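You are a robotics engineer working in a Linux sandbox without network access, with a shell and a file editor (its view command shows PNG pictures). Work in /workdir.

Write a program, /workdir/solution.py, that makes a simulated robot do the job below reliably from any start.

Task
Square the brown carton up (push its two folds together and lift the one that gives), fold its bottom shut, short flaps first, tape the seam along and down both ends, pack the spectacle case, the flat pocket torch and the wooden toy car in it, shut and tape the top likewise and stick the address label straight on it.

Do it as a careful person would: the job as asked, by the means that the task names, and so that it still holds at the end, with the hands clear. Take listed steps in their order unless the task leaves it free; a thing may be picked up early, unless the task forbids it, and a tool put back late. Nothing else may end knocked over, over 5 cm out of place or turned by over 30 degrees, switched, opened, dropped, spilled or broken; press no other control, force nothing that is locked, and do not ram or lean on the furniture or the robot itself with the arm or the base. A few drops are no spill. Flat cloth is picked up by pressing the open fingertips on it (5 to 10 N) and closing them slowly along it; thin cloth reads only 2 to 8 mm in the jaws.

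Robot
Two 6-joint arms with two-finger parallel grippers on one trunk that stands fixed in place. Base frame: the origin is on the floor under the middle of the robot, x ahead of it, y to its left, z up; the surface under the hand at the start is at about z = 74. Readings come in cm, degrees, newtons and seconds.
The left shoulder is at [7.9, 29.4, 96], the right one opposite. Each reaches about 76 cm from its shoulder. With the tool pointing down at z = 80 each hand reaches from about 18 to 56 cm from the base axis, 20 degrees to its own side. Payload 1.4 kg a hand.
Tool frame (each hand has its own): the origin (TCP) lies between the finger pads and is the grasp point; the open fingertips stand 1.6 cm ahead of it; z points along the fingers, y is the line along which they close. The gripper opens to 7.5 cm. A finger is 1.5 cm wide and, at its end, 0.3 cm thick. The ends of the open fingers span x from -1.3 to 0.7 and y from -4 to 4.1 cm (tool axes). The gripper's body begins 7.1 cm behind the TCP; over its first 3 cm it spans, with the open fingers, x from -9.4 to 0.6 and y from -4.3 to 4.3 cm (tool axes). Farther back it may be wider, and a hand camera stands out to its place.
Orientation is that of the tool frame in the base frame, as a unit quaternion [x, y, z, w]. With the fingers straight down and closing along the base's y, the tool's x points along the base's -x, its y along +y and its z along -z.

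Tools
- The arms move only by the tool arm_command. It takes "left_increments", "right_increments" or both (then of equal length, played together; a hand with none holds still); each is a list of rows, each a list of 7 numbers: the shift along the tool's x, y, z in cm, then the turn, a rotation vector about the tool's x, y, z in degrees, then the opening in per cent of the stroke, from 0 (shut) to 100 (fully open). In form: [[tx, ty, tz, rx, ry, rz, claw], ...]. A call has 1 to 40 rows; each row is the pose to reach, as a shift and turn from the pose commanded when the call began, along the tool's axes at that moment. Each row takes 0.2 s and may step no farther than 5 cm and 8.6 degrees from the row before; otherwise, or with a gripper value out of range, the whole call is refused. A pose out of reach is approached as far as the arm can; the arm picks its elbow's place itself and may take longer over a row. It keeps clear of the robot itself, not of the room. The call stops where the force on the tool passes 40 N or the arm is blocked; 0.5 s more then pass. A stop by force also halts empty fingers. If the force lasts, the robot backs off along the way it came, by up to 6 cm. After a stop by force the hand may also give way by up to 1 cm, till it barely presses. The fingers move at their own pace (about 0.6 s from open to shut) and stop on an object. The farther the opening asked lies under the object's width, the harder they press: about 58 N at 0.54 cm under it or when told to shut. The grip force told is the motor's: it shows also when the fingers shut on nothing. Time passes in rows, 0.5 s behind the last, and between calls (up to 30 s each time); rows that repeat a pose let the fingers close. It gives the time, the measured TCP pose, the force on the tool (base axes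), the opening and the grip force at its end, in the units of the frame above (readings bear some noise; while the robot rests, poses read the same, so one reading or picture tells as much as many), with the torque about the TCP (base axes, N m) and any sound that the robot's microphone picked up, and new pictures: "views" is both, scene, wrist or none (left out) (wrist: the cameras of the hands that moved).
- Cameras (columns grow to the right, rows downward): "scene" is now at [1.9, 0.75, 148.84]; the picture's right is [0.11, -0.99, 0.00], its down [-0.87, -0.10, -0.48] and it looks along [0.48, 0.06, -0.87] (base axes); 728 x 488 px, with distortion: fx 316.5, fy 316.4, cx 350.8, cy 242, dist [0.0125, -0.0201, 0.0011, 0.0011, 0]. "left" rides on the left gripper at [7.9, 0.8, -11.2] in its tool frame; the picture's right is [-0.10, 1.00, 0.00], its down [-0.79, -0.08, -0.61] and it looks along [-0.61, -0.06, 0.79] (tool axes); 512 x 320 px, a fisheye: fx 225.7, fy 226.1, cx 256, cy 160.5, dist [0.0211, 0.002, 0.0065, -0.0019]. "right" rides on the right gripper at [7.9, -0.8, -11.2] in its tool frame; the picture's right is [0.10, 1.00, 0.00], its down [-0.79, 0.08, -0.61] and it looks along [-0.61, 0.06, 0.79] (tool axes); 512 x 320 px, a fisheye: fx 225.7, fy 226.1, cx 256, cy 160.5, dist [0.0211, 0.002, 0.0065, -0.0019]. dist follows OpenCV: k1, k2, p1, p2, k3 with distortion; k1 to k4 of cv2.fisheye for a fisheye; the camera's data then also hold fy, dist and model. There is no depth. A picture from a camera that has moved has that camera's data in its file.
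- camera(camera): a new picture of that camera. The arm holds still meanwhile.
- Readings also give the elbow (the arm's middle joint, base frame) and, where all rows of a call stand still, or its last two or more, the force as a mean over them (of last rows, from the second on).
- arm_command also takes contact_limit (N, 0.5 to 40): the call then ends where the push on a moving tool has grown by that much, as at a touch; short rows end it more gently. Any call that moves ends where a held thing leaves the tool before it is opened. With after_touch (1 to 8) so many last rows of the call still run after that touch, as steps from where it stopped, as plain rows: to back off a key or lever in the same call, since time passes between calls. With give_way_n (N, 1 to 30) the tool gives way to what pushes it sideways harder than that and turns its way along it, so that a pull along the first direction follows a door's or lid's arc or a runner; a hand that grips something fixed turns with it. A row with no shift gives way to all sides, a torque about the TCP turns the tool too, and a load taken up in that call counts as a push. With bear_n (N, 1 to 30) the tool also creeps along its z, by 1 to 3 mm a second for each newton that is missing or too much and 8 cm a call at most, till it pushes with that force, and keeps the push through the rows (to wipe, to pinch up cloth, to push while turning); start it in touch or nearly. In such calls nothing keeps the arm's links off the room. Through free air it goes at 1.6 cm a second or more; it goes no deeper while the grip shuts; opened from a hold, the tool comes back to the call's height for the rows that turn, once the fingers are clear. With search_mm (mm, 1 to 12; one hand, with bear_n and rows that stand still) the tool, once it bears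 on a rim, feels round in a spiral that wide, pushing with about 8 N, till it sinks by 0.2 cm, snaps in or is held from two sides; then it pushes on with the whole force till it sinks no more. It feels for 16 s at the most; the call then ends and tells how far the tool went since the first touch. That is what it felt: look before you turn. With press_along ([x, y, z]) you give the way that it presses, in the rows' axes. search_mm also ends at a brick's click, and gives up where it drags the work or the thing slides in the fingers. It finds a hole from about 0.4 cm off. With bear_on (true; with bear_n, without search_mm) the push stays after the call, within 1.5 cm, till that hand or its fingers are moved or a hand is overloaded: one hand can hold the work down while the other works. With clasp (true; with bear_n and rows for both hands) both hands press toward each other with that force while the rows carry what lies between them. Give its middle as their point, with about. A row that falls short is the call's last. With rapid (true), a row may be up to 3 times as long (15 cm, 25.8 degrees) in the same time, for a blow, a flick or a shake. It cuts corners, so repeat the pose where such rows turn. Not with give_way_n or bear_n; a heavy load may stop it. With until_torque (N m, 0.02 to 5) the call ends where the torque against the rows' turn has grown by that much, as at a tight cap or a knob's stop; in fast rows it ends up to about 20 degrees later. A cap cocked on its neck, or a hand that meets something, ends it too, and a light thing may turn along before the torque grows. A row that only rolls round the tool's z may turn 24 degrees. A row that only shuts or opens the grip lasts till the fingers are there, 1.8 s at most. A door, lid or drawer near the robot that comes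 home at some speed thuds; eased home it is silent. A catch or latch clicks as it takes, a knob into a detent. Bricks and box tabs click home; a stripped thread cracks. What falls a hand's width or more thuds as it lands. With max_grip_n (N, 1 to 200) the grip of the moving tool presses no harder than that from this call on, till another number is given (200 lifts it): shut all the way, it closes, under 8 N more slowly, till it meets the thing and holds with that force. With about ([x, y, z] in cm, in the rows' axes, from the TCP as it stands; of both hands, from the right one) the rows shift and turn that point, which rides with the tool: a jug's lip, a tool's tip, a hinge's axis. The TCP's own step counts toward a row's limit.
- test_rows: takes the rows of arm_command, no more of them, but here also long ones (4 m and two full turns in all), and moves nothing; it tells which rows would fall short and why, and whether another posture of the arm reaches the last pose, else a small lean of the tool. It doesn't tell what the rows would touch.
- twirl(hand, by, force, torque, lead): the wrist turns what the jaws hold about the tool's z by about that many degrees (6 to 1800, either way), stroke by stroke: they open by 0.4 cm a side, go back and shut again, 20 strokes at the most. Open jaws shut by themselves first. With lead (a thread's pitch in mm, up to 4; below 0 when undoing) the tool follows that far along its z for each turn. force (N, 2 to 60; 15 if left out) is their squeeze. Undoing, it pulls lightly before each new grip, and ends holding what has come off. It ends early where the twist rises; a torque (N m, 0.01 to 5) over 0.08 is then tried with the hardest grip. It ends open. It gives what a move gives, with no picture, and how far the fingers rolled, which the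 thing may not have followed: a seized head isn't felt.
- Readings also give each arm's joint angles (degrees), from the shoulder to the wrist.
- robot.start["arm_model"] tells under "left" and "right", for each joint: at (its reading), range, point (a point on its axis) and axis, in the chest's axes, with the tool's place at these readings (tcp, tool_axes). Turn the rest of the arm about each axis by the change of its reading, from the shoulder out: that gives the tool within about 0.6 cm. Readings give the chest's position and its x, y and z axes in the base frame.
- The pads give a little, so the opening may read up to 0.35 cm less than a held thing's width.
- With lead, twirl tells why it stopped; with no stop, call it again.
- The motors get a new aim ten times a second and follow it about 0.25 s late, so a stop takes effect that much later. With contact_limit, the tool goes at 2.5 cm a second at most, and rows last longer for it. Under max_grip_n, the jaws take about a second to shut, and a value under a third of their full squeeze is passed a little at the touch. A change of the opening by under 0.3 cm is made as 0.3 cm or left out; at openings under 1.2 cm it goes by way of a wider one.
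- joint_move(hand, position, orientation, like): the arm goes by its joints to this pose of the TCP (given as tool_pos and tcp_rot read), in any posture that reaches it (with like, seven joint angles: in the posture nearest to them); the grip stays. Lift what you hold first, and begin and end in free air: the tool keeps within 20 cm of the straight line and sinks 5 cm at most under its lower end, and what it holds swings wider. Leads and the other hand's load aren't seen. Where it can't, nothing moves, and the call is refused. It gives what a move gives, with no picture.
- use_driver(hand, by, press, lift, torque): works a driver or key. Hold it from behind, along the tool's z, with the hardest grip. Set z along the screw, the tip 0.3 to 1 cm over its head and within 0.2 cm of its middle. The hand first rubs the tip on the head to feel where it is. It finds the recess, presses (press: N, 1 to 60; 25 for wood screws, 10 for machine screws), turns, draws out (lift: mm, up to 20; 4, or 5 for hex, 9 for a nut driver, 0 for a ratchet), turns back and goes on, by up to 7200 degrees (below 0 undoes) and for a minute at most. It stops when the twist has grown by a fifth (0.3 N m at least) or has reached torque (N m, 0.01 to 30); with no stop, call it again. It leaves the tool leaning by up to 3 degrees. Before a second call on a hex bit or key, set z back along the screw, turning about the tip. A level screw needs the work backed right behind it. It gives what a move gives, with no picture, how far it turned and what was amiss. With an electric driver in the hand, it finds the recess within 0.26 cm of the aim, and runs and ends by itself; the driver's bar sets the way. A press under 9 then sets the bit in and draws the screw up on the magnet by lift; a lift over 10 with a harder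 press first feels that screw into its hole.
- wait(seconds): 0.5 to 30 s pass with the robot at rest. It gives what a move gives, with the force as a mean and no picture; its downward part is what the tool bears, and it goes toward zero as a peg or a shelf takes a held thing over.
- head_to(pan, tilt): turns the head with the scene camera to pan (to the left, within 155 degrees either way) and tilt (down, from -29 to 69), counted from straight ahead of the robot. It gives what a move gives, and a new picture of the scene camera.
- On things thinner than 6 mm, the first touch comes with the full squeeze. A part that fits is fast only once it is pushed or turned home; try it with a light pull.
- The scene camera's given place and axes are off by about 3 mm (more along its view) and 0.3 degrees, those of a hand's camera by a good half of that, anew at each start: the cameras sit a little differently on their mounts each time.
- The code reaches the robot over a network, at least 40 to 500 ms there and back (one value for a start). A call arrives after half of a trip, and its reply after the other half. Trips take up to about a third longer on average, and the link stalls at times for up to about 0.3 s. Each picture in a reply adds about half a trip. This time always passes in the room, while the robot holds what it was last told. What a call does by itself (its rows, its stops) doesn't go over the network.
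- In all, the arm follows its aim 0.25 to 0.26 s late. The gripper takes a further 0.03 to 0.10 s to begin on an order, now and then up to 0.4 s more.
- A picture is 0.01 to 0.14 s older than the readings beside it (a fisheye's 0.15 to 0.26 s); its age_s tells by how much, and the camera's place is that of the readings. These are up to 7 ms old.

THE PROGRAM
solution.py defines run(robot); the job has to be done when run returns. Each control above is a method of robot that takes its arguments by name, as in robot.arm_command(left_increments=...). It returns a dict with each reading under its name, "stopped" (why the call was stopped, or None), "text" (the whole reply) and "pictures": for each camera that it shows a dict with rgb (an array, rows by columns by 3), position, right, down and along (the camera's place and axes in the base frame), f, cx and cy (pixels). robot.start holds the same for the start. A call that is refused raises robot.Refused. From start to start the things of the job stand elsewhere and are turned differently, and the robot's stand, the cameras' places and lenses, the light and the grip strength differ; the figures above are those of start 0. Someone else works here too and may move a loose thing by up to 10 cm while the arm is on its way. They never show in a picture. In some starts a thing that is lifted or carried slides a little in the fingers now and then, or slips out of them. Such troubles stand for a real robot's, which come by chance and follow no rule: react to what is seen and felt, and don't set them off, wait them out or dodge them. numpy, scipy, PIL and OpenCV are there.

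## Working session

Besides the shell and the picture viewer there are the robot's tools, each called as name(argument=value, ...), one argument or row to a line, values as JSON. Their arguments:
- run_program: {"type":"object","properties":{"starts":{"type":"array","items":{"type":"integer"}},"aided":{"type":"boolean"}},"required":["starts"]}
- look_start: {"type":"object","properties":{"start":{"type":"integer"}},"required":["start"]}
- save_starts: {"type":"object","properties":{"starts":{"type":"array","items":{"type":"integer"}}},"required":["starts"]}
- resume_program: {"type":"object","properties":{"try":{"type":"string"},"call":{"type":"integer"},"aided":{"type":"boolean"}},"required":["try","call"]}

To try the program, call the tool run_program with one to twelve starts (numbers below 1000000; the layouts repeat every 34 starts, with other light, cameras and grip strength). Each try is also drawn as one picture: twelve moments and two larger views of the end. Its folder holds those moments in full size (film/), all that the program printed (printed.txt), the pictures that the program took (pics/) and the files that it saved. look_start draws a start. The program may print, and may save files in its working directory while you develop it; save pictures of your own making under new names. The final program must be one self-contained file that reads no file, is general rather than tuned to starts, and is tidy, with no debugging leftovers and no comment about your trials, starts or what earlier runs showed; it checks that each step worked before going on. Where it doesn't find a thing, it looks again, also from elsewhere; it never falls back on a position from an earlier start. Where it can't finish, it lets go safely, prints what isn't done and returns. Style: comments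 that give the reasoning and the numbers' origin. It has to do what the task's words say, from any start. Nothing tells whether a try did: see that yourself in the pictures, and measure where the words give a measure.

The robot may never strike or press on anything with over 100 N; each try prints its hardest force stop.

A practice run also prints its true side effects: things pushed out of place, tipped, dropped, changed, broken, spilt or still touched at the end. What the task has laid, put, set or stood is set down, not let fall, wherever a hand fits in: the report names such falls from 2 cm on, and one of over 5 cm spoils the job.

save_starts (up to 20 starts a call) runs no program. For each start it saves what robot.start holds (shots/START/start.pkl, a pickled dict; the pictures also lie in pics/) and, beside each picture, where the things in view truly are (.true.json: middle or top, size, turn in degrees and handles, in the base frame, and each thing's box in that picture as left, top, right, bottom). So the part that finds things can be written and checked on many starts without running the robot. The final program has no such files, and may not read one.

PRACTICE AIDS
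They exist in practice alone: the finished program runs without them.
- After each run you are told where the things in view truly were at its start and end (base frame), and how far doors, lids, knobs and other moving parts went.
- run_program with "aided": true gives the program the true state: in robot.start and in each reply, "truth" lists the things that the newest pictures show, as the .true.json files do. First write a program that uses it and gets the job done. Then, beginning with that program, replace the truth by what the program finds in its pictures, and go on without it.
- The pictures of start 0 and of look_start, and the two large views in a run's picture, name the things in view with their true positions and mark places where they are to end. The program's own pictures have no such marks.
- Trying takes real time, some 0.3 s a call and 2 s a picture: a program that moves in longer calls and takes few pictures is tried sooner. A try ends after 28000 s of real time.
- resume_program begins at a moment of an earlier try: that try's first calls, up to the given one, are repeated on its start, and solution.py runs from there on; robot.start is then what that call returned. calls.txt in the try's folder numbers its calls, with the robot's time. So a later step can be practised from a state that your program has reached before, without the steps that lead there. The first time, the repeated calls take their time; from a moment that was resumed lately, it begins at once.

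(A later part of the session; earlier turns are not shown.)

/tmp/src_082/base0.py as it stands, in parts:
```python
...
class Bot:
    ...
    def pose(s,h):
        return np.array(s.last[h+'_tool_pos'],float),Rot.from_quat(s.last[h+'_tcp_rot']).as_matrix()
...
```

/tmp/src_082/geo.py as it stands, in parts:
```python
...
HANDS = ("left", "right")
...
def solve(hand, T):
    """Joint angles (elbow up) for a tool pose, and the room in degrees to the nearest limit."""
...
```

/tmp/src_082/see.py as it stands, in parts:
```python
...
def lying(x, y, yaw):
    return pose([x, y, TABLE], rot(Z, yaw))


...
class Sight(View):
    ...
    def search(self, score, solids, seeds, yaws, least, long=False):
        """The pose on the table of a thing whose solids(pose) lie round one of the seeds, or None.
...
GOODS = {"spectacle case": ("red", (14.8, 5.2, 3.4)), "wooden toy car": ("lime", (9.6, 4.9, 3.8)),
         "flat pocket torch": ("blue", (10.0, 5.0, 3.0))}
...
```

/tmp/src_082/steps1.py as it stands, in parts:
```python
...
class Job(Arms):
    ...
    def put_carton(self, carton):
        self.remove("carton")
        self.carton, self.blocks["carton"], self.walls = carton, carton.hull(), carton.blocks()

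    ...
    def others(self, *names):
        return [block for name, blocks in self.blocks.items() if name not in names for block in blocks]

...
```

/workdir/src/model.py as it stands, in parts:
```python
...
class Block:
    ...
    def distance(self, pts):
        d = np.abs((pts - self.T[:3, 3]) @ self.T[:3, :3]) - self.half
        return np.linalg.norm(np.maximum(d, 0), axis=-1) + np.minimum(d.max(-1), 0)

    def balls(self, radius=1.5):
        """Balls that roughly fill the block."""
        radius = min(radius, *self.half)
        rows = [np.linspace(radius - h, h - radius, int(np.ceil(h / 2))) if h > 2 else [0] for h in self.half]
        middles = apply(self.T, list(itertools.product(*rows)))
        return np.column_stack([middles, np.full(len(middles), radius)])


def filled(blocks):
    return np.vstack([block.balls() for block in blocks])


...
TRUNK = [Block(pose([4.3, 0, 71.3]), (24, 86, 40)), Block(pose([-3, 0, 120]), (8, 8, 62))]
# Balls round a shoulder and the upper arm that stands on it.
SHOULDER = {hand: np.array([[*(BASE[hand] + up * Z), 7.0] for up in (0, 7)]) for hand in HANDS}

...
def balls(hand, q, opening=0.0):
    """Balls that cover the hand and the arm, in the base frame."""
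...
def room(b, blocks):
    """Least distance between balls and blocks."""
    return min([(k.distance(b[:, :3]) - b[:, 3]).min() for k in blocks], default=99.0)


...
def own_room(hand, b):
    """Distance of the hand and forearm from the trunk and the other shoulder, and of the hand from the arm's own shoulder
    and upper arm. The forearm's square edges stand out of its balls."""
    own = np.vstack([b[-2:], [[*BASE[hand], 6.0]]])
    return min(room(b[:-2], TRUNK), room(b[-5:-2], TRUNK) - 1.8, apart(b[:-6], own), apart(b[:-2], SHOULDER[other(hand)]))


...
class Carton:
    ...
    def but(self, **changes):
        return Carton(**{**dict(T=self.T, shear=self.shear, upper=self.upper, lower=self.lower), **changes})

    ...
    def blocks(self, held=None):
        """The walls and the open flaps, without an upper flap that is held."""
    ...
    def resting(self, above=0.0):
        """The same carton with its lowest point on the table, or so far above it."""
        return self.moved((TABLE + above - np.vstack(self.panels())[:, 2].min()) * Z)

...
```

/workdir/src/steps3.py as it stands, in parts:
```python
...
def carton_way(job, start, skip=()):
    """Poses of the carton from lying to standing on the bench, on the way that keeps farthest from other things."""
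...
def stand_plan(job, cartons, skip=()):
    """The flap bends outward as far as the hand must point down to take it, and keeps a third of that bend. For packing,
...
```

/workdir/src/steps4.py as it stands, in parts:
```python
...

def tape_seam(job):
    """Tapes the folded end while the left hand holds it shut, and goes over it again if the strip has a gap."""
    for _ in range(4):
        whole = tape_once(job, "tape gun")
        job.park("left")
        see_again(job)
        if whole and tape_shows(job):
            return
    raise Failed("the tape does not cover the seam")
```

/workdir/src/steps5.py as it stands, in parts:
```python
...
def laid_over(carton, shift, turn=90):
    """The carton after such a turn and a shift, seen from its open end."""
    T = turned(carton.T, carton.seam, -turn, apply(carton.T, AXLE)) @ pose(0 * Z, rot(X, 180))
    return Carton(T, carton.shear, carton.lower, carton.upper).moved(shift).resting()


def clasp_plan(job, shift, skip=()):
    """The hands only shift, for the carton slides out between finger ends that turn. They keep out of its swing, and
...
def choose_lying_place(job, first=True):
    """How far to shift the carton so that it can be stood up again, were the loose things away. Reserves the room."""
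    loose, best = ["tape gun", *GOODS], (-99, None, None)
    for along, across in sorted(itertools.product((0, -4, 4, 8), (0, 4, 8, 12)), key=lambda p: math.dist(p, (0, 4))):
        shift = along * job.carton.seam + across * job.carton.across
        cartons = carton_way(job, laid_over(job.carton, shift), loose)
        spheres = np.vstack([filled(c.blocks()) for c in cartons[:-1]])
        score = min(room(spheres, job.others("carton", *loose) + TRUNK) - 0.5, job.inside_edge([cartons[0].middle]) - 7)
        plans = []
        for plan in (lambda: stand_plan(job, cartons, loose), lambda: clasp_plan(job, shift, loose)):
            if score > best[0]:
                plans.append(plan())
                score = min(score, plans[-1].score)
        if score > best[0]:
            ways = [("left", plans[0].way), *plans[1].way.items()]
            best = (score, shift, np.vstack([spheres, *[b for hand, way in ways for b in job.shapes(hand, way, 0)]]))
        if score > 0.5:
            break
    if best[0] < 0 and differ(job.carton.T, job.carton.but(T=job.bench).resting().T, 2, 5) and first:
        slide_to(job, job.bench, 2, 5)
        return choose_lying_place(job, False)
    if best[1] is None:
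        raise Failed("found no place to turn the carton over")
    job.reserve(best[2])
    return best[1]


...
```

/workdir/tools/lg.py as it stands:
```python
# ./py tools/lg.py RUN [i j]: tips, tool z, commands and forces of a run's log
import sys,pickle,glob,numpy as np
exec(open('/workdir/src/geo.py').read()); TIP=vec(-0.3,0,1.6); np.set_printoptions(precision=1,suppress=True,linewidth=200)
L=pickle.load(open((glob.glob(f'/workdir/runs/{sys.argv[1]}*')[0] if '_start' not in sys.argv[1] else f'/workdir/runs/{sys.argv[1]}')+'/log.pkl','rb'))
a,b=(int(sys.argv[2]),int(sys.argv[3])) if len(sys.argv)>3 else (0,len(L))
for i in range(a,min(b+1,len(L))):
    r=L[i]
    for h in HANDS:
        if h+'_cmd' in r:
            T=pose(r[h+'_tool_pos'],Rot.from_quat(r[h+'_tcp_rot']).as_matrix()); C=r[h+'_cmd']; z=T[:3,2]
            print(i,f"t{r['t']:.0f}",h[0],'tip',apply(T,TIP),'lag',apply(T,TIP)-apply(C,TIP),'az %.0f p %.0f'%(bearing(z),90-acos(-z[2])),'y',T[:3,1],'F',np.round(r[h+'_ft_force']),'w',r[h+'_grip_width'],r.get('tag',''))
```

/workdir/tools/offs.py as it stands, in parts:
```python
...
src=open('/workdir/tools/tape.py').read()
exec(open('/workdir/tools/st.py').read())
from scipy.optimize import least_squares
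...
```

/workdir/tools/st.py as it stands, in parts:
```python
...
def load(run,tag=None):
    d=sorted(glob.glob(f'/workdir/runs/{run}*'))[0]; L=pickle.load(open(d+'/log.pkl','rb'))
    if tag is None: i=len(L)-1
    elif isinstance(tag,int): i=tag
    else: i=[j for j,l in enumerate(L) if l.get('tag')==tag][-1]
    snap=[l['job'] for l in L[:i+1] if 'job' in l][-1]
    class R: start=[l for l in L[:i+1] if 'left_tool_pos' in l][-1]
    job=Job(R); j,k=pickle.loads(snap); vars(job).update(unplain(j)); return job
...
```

```bash
cd /workdir && sed -i 's/\[\[\*(BASE\[hand\] + up \* Z), 7.0\] for up in (0, 7)\]/[[*(BASE[hand] + up * Z), 6.0] for up in (0, 7)]/' src/model.py && ./build e40 >/dev/null && cat > /tmp/a.py <<'E'
exec(open('/workdir/tools/st.py').read())
job=load('082_start66','tape_seam'); print(job.bench[:3,3],{n:T[:2,3] for n,T in job.places.items()})
loose=["tape gun", *GOODS]; base=job.carton
for x,y,yaw in ((42.5,-19.5,-42),(42.5,-19.5,-48),(46,-23,-57),(42,-20,-60),(42,-20,-70),(46,-20,-70),(42,-20,-80)):
    job.put_carton(base.but(T=lying(x,y,yaw)).resting()); print(x,y,yaw)
    for across in (0,4,8):
        row=[]
        for along in (-4,0,4):
            shift = along * job.carton.seam + across * job.carton.across
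            c=laid_over(job.carton, shift); cartons = carton_way(job, c, loose)
            spheres = np.vstack([filled(c.blocks()) for c in cartons[:-1]])
            st=stand_plan(job, cartons, loose)
            row.append('(%2.0f,%3.0f) room %4.1f stand %4.1f %-16s clasp %4.1f'%(*c.middle[:2],min(9,room(spheres, job.others("carton", *loose) + TRUNK)),st.score,str(st.choice[:3]).replace(' ',''),max(-9,clasp_plan(job,shift,loose).score)))
        print('  ',' | '.join(row))
E
time ./py /tmp/a.py
```

```text
[ 46. -23.  74.] {'flat pocket torch': array([ 70.7, -21.1]), 'leaflet': array([ 90.4, -31.6]), 'label': array([75.1,  0.9]), 'spectacle case': array([45.9,  8.3]), 'wooden toy car': array([37., 17.]), 'tape gun': array([ 55.6, -74.1])}
42.5 -19.5 -42
   (38,-19) room  4.7 stand -13.3 (25,5,-75)       clasp -1.1 | (41,-21) room  7.6 stand -8.9 (35,1,-75)       clasp -0.6 | (44,-24) room  9.0 stand -1.2 (35,2,-75)       clasp -9.0
   (40,-16) room  7.3 stand -1.2 (35,2,-75)       clasp -0.6 | (43,-18) room  9.0 stand -0.2 (35,1,-65)       clasp -0.6 | (46,-21) room  9.0 stand  0.2 (35,3,-70)       clasp -9.0
   (43,-13) room  9.0 stand  0.7 (35,2,-65)       clasp -0.6 | (46,-15) room  9.0 stand  1.1 (35,2,-60)       clasp -0.6 | (49,-18) room  9.0 stand  1.3 (25,2,-65)       clasp -8.1
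42.5 -19.5 -48
   (38,-18) room  4.6 stand -5.5 (35,2,-75)       clasp  0.2 | (41,-21) room  7.3 stand -5.7 (35,6,-75)       clasp  0.6 | (43,-24) room  9.0 stand -1.4 (35,1,-75)       clasp -0.4
   (41,-16) room  7.6 stand -0.5 (35,2,-70)       clasp  1.4 | (44,-19) room  9.0 stand  0.2 (35,1,-65)       clasp  1.4 | (46,-22) room  9.0 stand  0.8 (35,2,-65)       clasp -0.4
   (44,-13) room  9.0 stand  1.1 (35,2,-60)       clasp  1.4 | (47,-16) room  9.0 stand  1.1 (35,2,-60)       clasp  1.4 | (49,-19) room  9.0 stand  1.5 (25,2,-60)       clasp -0.4
46 -23 -57
   (42,-21) room  8.5 stand -0.5 (35,1,-70)       clasp  1.6 | (44,-24) room  9.0 stand -0.0 (35,2,-70)       clasp  1.6 | (46,-28) room  9.0 stand  0.1 (35,2,-70)       clasp  0.5
   (45,-19) room  9.0 stand  1.1 (35,2,-60)       clasp  1.6 | (47,-22) room  9.0 stand  1.1 (35,2,-60)       clasp  1.6 | (49,-26) room  9.0 stand  1.1 (35,2,-65)       clasp  0.5
   (48,-17) room  9.0 stand  1.3 (25,6,-45)       clasp  1.6 | (51,-20) room  9.0 stand  1.9 (25,2,-60)       clasp  1.6 | (53,-23) room  9.0 stand  1.9 (25,3,-65)       clasp  0.5
42 -20 -60
   (38,-18) room  4.7 stand -8.0 (35,1,-75)       clasp  1.8 | (40,-21) room  6.7 stand -3.7 (35,1,-70)       clasp  1.8 | (42,-25) room  8.6 stand -1.4 (35,1,-75)       clasp  1.6
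   (41,-16) room  8.2 stand -0.4 (35,1,-55)       clasp  1.8 | (43,-19) room  9.0 stand  0.6 (35,1,-60)       clasp  1.8 | (45,-23) room  9.0 stand  0.9 (35,2,-60)       clasp  1.6
   (45,-14) room  9.0 stand  1.1 (35,2,-55)       clasp  1.8 | (47,-17) room  9.0 stand  1.1 (35,2,-60)       clasp  1.8 | (49,-21) room  9.0 stand  1.3 (25,7,-45)       clasp  1.6
42 -20 -70
   (38,-17) room  5.9 stand -8.6 (35,2,-45)       clasp  1.8 | (40,-21) room  7.3 stand -5.3 (35,1,-60)       clasp  1.8 | (41,-25) room  8.3 stand -3.3 (35,1,-60)       clasp  1.8
   (42,-16) room  8.9 stand -0.7 (35,1,-55)       clasp  1.8 | (43,-20) room  9.0 stand -0.0 (35,1,-60)       clasp  1.8 | (45,-23) room  9.0 stand  0.9 (35,2,-60)       clasp  1.8
   (46,-14) room  9.0 stand  1.1 (35,2,-60)       clasp  1.8 | (47,-18) room  9.0 stand  1.1 (35,2,-60)       clasp  1.8 | (48,-22) room  9.0 stand  1.3 (25,7,-45)       clasp  1.8
46 -20 -70
   (42,-17) room  9.0 stand -0.6 (35,1,-55)       clasp  2.0 | (44,-21) room  9.0 stand  0.2 (35,1,-60)       clasp  2.0 | (45,-25) room  9.0 stand  1.1 (35,2,-60)       clasp  2.0
   (46,-16) room  9.0 stand  1.1 (35,2,-60)       clasp  2.0 | (47,-20) room  9.0 stand  1.1 (35,2,-65)       clasp  2.0 | (49,-23) room  9.0 stand  1.3 (25,7,-45)       clasp  2.0
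   (50,-14) room  9.0 stand  1.5 (25,2,-55)       clasp  2.0 | (51,-18) room  9.0 stand  1.9 (25,2,-60)       clasp  2.0 | (52,-22) room  9.0 stand  1.9 (25,2,-65)       clasp  2.0
42 -20 -80
   (39,-17) room  7.5 stand -8.6 (35,3,-45)       clasp  2.0 | (39,-20) room  7.9 stand -6.5 (35,1,-75)       clasp  2.0 | (40,-24) room  8.3 stand -5.1 (35,1,-55)       clasp  2.0
   (43,-16) room  9.0 stand -0.8 (35,1,-60)       clasp  2.0 | (43,-20) room  9.0 stand -0.6 (35,1,-55)       clasp  2.0 | (44,-24) room  9.0 stand -0.2 (35,1,-60)       clasp  2.0
   (47,-15) room  9.0 stand  1.1 (35,2,-65)       clasp  2.0 | (47,-19) room  9.0 stand  1.2 (25,7,-45)       clasp  2.0 | (48,-23) room  9.0 stand  1.3 (25,1,-60)       clasp  2.0
real	0m39.298s
user	0m39.379s
sys	0m0.037s
```

```bash
cd /workdir && ./py tools/lg.py 082_start67 62 69 | cut -c1-130; grep -A3 -B3 '^#68' runs/082_start67/printed.txt | cut -c1-260;  ./py tools/lg.py 082_start90 76 81 | cut -c1-130; grep -A1 -B3 '^#79' runs/082_start90/printed.txt | cut -c1-260; grep -h "passed its limit" runs/08[012]_start*/printed.txt | grep -v ^Trouble | cut -c1-150
```

```text
62 t132 l tip [45.3 -9.3 75.3] lag [ 0.4  1.  -0.4] az -58 p 65 y [ 0.1  0.9 -0.3] F [-3.  6.  0.] w 0.0 
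62 t132 r tip [ 31.7 -44.1  74.6] lag [-0.3 -1.2 -0.5] az 71 p 75 y [0.3 0.9 0.3] F [-1. -4. -1.] w 0.0 
63 t133 l tip [47.3 -9.6 75.4] lag [ 0.5  1.  -0.3] az -62 p 65 y [ 0.2  0.9 -0.3] F [-2.  6.  1.] w 0.0 
63 t133 r tip [ 31.  -43.3  74.6] lag [-0.5 -1.  -0.5] az 66 p 76 y [0.4 0.9 0.2] F [-0. -4. -1.] w 0.0 
64 t134 l tip [ 49.7 -10.6  76.1] lag [1.1 0.4 0.6] az -67 p 63 y [ 0.3  0.9 -0.4] F [-0.  5.  9.] w 0.0 
64 t134 r tip [ 30.5 -42.5  74.6] lag [-0.5 -1.1 -0.5] az 61 p 76 y [0.5 0.8 0.2] F [-1. -6. -1.] w 0.0 
65 t136 l tip [49.3 -9.8 74.9] lag [0.  0.1 0.2] az -68 p 65 y [ 0.2  0.9 -0.3] F [ 4. -1.  4.] w 0.0 slide_carton
65 t136 r tip [ 30.5 -42.6  74.7] lag [-0.2 -0.3 -0.2] az 60 p 76 y [0.5 0.8 0.2] F [ 0. -0.  0.] w 0.0 slide_carton
66 t137 l tip [51.2 -7.4 82. ] lag [ 0.4 -0.1  0.3] az -66 p 64 y [ 0.2  0.9 -0.3] F [-1.  0.  0.] w 0.0 
66 t137 r tip [ 28.9 -45.   81.8] lag [-0.2 -0.1 -0.1] az 61 p 75 y [0.5 0.8 0.3] F [-0.  1. -1.] w 0.0 
68 t140 l tip [51.6 -0.1 79.8] lag [ 42.2 -54.5 -22.6] az -74 p 72 y [ 0.1  0.9 -0.3] F [-4.  1. -2.] w 0.0 
69 t146 l tip [  9.6  54.3 102.2] lag [ 0.1 -0.  -0.2] az 78 p 80 y [-1.   0.1 -0. ] F [-0.  1.  1.] w 0.0 
  !! margin 66 left -1.7 [-34.  79. -76.  67. -14. -24.] leave_folds
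   seen [ 39.3 -25.3  74.9] -117 -4 moved [-1.1  0.1] err [-0.1 -0.1  1.2] 0 true shear [2.0] tilt 0
  !! margin 68 left -1.4 [-31.  76. -74.  67. -13. -23.] park
#68 t140 l [51.2  0.4 81.2] e [ 41.8 -53.4 -22.6] 91 F [-4.  1. -2.] w 0.0 stopped in row 4 (left hand): the force on the tool passed its limit at 40 N (the readings stopped in row 4 (left hand): the force on the tool passed its limit at 40 N (the readings are
Trouble: a move was stopped in row 4 (left hand): the force on the tool passed its limit at 40 N (the readings are from after the stop); the commanded pose is now the measured one
   at #68  ['form_carton:2872', 'square_up:1735', 'has_opened:1710', 'search:1124', 'park:1081', 'travel:681']
   seen [ 39.5 -25.1  74.9] -119 4 moved [-0.9  0.3] err [ 0.3  0.  -0. ] -2 true shear [2.0] tilt 0
76 t149 l tip [ 35.1 -16.5  76.1] lag [-0.6  4.7 -4.2] az -53 p 56 y [-0.2  0.8 -0.5] F [-1. 14.  0.] w 0.0 
76 t149 r tip [ 37.  -53.4  75.2] lag [ 1.1 -4.9 -2.1] az 71 p 67 y [0.1 0.9 0.4] F [  1. -15.   0.] w 0.0 
77 t150 l tip [ 35.2 -16.8  76.3] lag [-0.7  6.4 -6.2] az -53 p 55 y [-0.2  0.8 -0.5] F [-2. 22. -0.] w 0.0 
77 t150 r tip [ 37.  -53.3  75.4] lag [ 1.8 -7.  -3.4] az 72 p 67 y [0.  0.9 0.4] F [ -0. -19.   0.] w 0.0 
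78 t152 l tip [ 35.3 -16.8  76.2] lag [-0.5  7.8 -7.9] az -52 p 55 y [-0.2  0.8 -0.5] F [-1. 25. -0.] w 0.0 
78 t152 r tip [ 36.7 -52.8  75.6] lag [ 1.9 -8.2 -4.4] az 74 p 66 y [0.1 0.9 0.4] F [ -0. -24.   2.] w 0.0 
79 t153 l tip [ 35.5 -16.1  75.7] lag [-0.3  6.  -4.7] az -50 p 56 y [-0.2  0.8 -0.5] F [ 1. -0. -0.] w 0.0 
79 t153 r tip [ 37.  -54.1  77.4] lag [ 1.4 -6.9 -4.1] az 71 p 70 y [0.  0.9 0.3] F [ 1. -1.  1.] w 0.0 
80 t155 l tip [ 35.3 -13.5  82.6] lag [ 0.  -0.3 -0.1] az -51 p 55 y [-0.2  0.8 -0.5] F [-0.  0. -2.] w 0.0 
80 t155 r tip [ 36.9 -56.3  84.2] lag [-0.3  0.7 -0.1] az 74 p 68 y [0.1 0.9 0.4] F [ 0.  0. -0.] w 0.0 
== moved spectacle case #20 t63 cpu34
== moved wooden toy car #35 t89 cpu35
== moved flat pocket torch #52 t118 cpu37
#79 t153 l [ 34.7 -15.6  77. ] e [-0.3  5.6 -4.5] 17 F [ 1. -0. -0.] w 0.0 stopped in row 7 (left hand): the force on the tool passed its limit at 40 N (the readings stopped in row 7 (left hand): the force on the tool passed its limit at 40 N (the readings are
#79 t153 r [ 36.5 -54.6  78.8] e [ 1.3 -6.5 -4. ] 19 F [ 1. -1.  1.] w 0.0 stopped in row 7 (left hand): the force on the tool passed its limit at 40 N (the readings stopped in row 7 (left hand): the force on the tool passed its limit at 40 N (the readings are
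   seen [ 35.6 -31.9  76.6] -90 -16 moved [-0.6  2.4] err [ 1.1 -0.7 -0.2] 0 true shear [2.0] tilt 11
#68 t140 l [51.2  0.4 81.2] e [ 41.8 -53.4 -22.6] 91 F [-4.  1. -2.] w 0.0 stopped in row 4 (left hand): the force on the tool passed its limit at 40 
#266 t531 r [ 29.1   3.7 111.8] e [-4.6 69.8 30.7] 114 F [-5. -5. -1.] w 2.18 stopped in row 5 (right hand): the force on the tool passed its limit at
#295 t599 r [ 57.  -16.6  77. ] e [-1.3  9.2 -4.2] 55 F [-17. -11.  34.] w 7.37 stopped in row 3 (right hand): the force on the tool passed its limit 
#304 t682 r [ 39.4 -29.5 100.8] e [ 6.6 -0.2 19.7] 18 F [-2. -0. -2.] w 7.46 stopped in row 14 (right hand): the force on the tool passed its limit at
#85 t192 l [47.7  4.  78.2] e [-1.1  0.3  0.9] 3 F [-4.  3.  7.] w 0.0 stopped in row 15 (left hand): the force on the tool passed its limit at 42 N (
#85 t192 r [ 46.5 -14.9  91.9] e [-0.4 -1.8  0. ] 1 F [-1. -1. -0.] w 0.0 stopped in row 15 (left hand): the force on the tool passed its limit at 42 
#79 t153 l [ 34.7 -15.6  77. ] e [-0.3  5.6 -4.5] 17 F [ 1. -0. -0.] w 0.0 stopped in row 7 (left hand): the force on the tool passed its limit at 40 
#79 t153 r [ 36.5 -54.6  78.8] e [ 1.3 -6.5 -4. ] 19 F [ 1. -1.  1.] w 0.0 stopped in row 7 (left hand): the force on the tool passed its limit at 40 
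#564 t1196 l [ 41.2 -13.7  88.3] e [ 0.  -0.4  2.4] 5 F [-1. -0. -2.] w 1.55 stopped in row 2 (right hand): the force on the tool passed its limit at 
#564 t1196 r [ 50.1 -24.7  87.8] e [ 0.3 -0.4  0.9] 1 F [ 1. -0.  3.] w 0.0 stopped in row 2 (right hand): the force on the tool passed its limit at 4
```

```bash
cd /workdir && cat > /tmp/a.py <<'E'
exec(open('/workdir/tools/st.py').read())
for d in sorted(sum([glob.glob(f'/workdir/runs/{r}_start*') for r in ('079','080','081','082')],[])):
    if not os.path.exists(d+'/log.pkl'): continue
    L=pickle.load(open(d+'/log.pkl','rb')); n=0
    for i,l in enumerate(L):
        for h in HANDS:
            m=re.search(h+r" hand out of reach[^\n]*?would meet the robot's body; short by ([\d.]+) cm",l.get('text',''))
            if m and h+'_cmd' in l and n<2:
                n+=1; T=pose(l[h+"_tool_pos"], Rot.from_quat(l[h+"_tcp_rot"]).as_matrix()); out=[]
                for P in (T,l[h+'_cmd']):
                    b=balls(h,solve(h,P)[0],l[h+'_grip_width']); dd=np.min([k.distance(b[:-2,:3])-b[:-2,3] for k in TRUNK],0); j=dd.argmin(); out.append('own %.1f trunk %.1f ball %d %s'%(own_room(h,b),dd[j],j,b[j,:3].round()))
                print(os.path.basename(d)[:3],d.split('start')[1],i,h[0],m[1],' | cmd '.join(out))
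E
./py /tmp/a.py
```

```text
079 2 305 r 0.7 own -2.6 trunk -2.6 ball 38 [  2.   3. 113.] | cmd own -4.1 trunk -4.1 ball 38 [  1.   3. 113.]
079 2 306 r 0.5 own -2.6 trunk -2.6 ball 38 [  2.   3. 113.] | cmd own -2.3 trunk -2.3 ball 38 [  3.   0. 112.]
080 19 286 r 1.7 own 0.1 trunk 0.1 ball 40 [ 19. -38.  82.] | cmd own -1.3 trunk -1.3 ball 40 [ 17. -39.  87.]
081 39 350 l 0.7 own -1.5 trunk 0.3 ball 46 [20.  1. 95.] | cmd own -2.3 trunk -0.7 ball 42 [20. -1. 89.]
081 39 351 l 1.1 own -1.5 trunk 0.3 ball 46 [20.  1. 94.] | cmd own -2.5 trunk -2.5 ball 42 [18.  3. 90.]
081 43 26 l 1.3 own -0.5 trunk -0.5 ball 40 [18.  2. 87.] | cmd own -1.3 trunk -1.3 ball 40 [17.  2. 90.]
081 43 100 l 0.5 own -0.3 trunk -0.3 ball 40 [18. -3. 86.] | cmd own -1.2 trunk -1.2 ball 40 [17. -3. 88.]
082 64 388 r 0.6 own -0.6 trunk -0.6 ball 13 [17.  9. 87.] | cmd own -0.6 trunk -0.6 ball 13 [17.  9. 83.]
082 64 389 r 1.6 own -0.6 trunk -0.6 ball 13 [17.  9. 87.] | cmd own -0.5 trunk -0.5 ball 13 [17. 10. 86.]
082 80 25 l 0.3 own -0.1 trunk -0.1 ball 40 [19.  2. 87.] | cmd own -0.1 trunk -0.1 ball 40 [19.  2. 86.]
082 80 27 l 0.3 own -0.1 trunk -0.1 ball 40 [19.  2. 87.] | cmd own -0.1 trunk -0.1 ball 40 [19.  2. 86.]
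```

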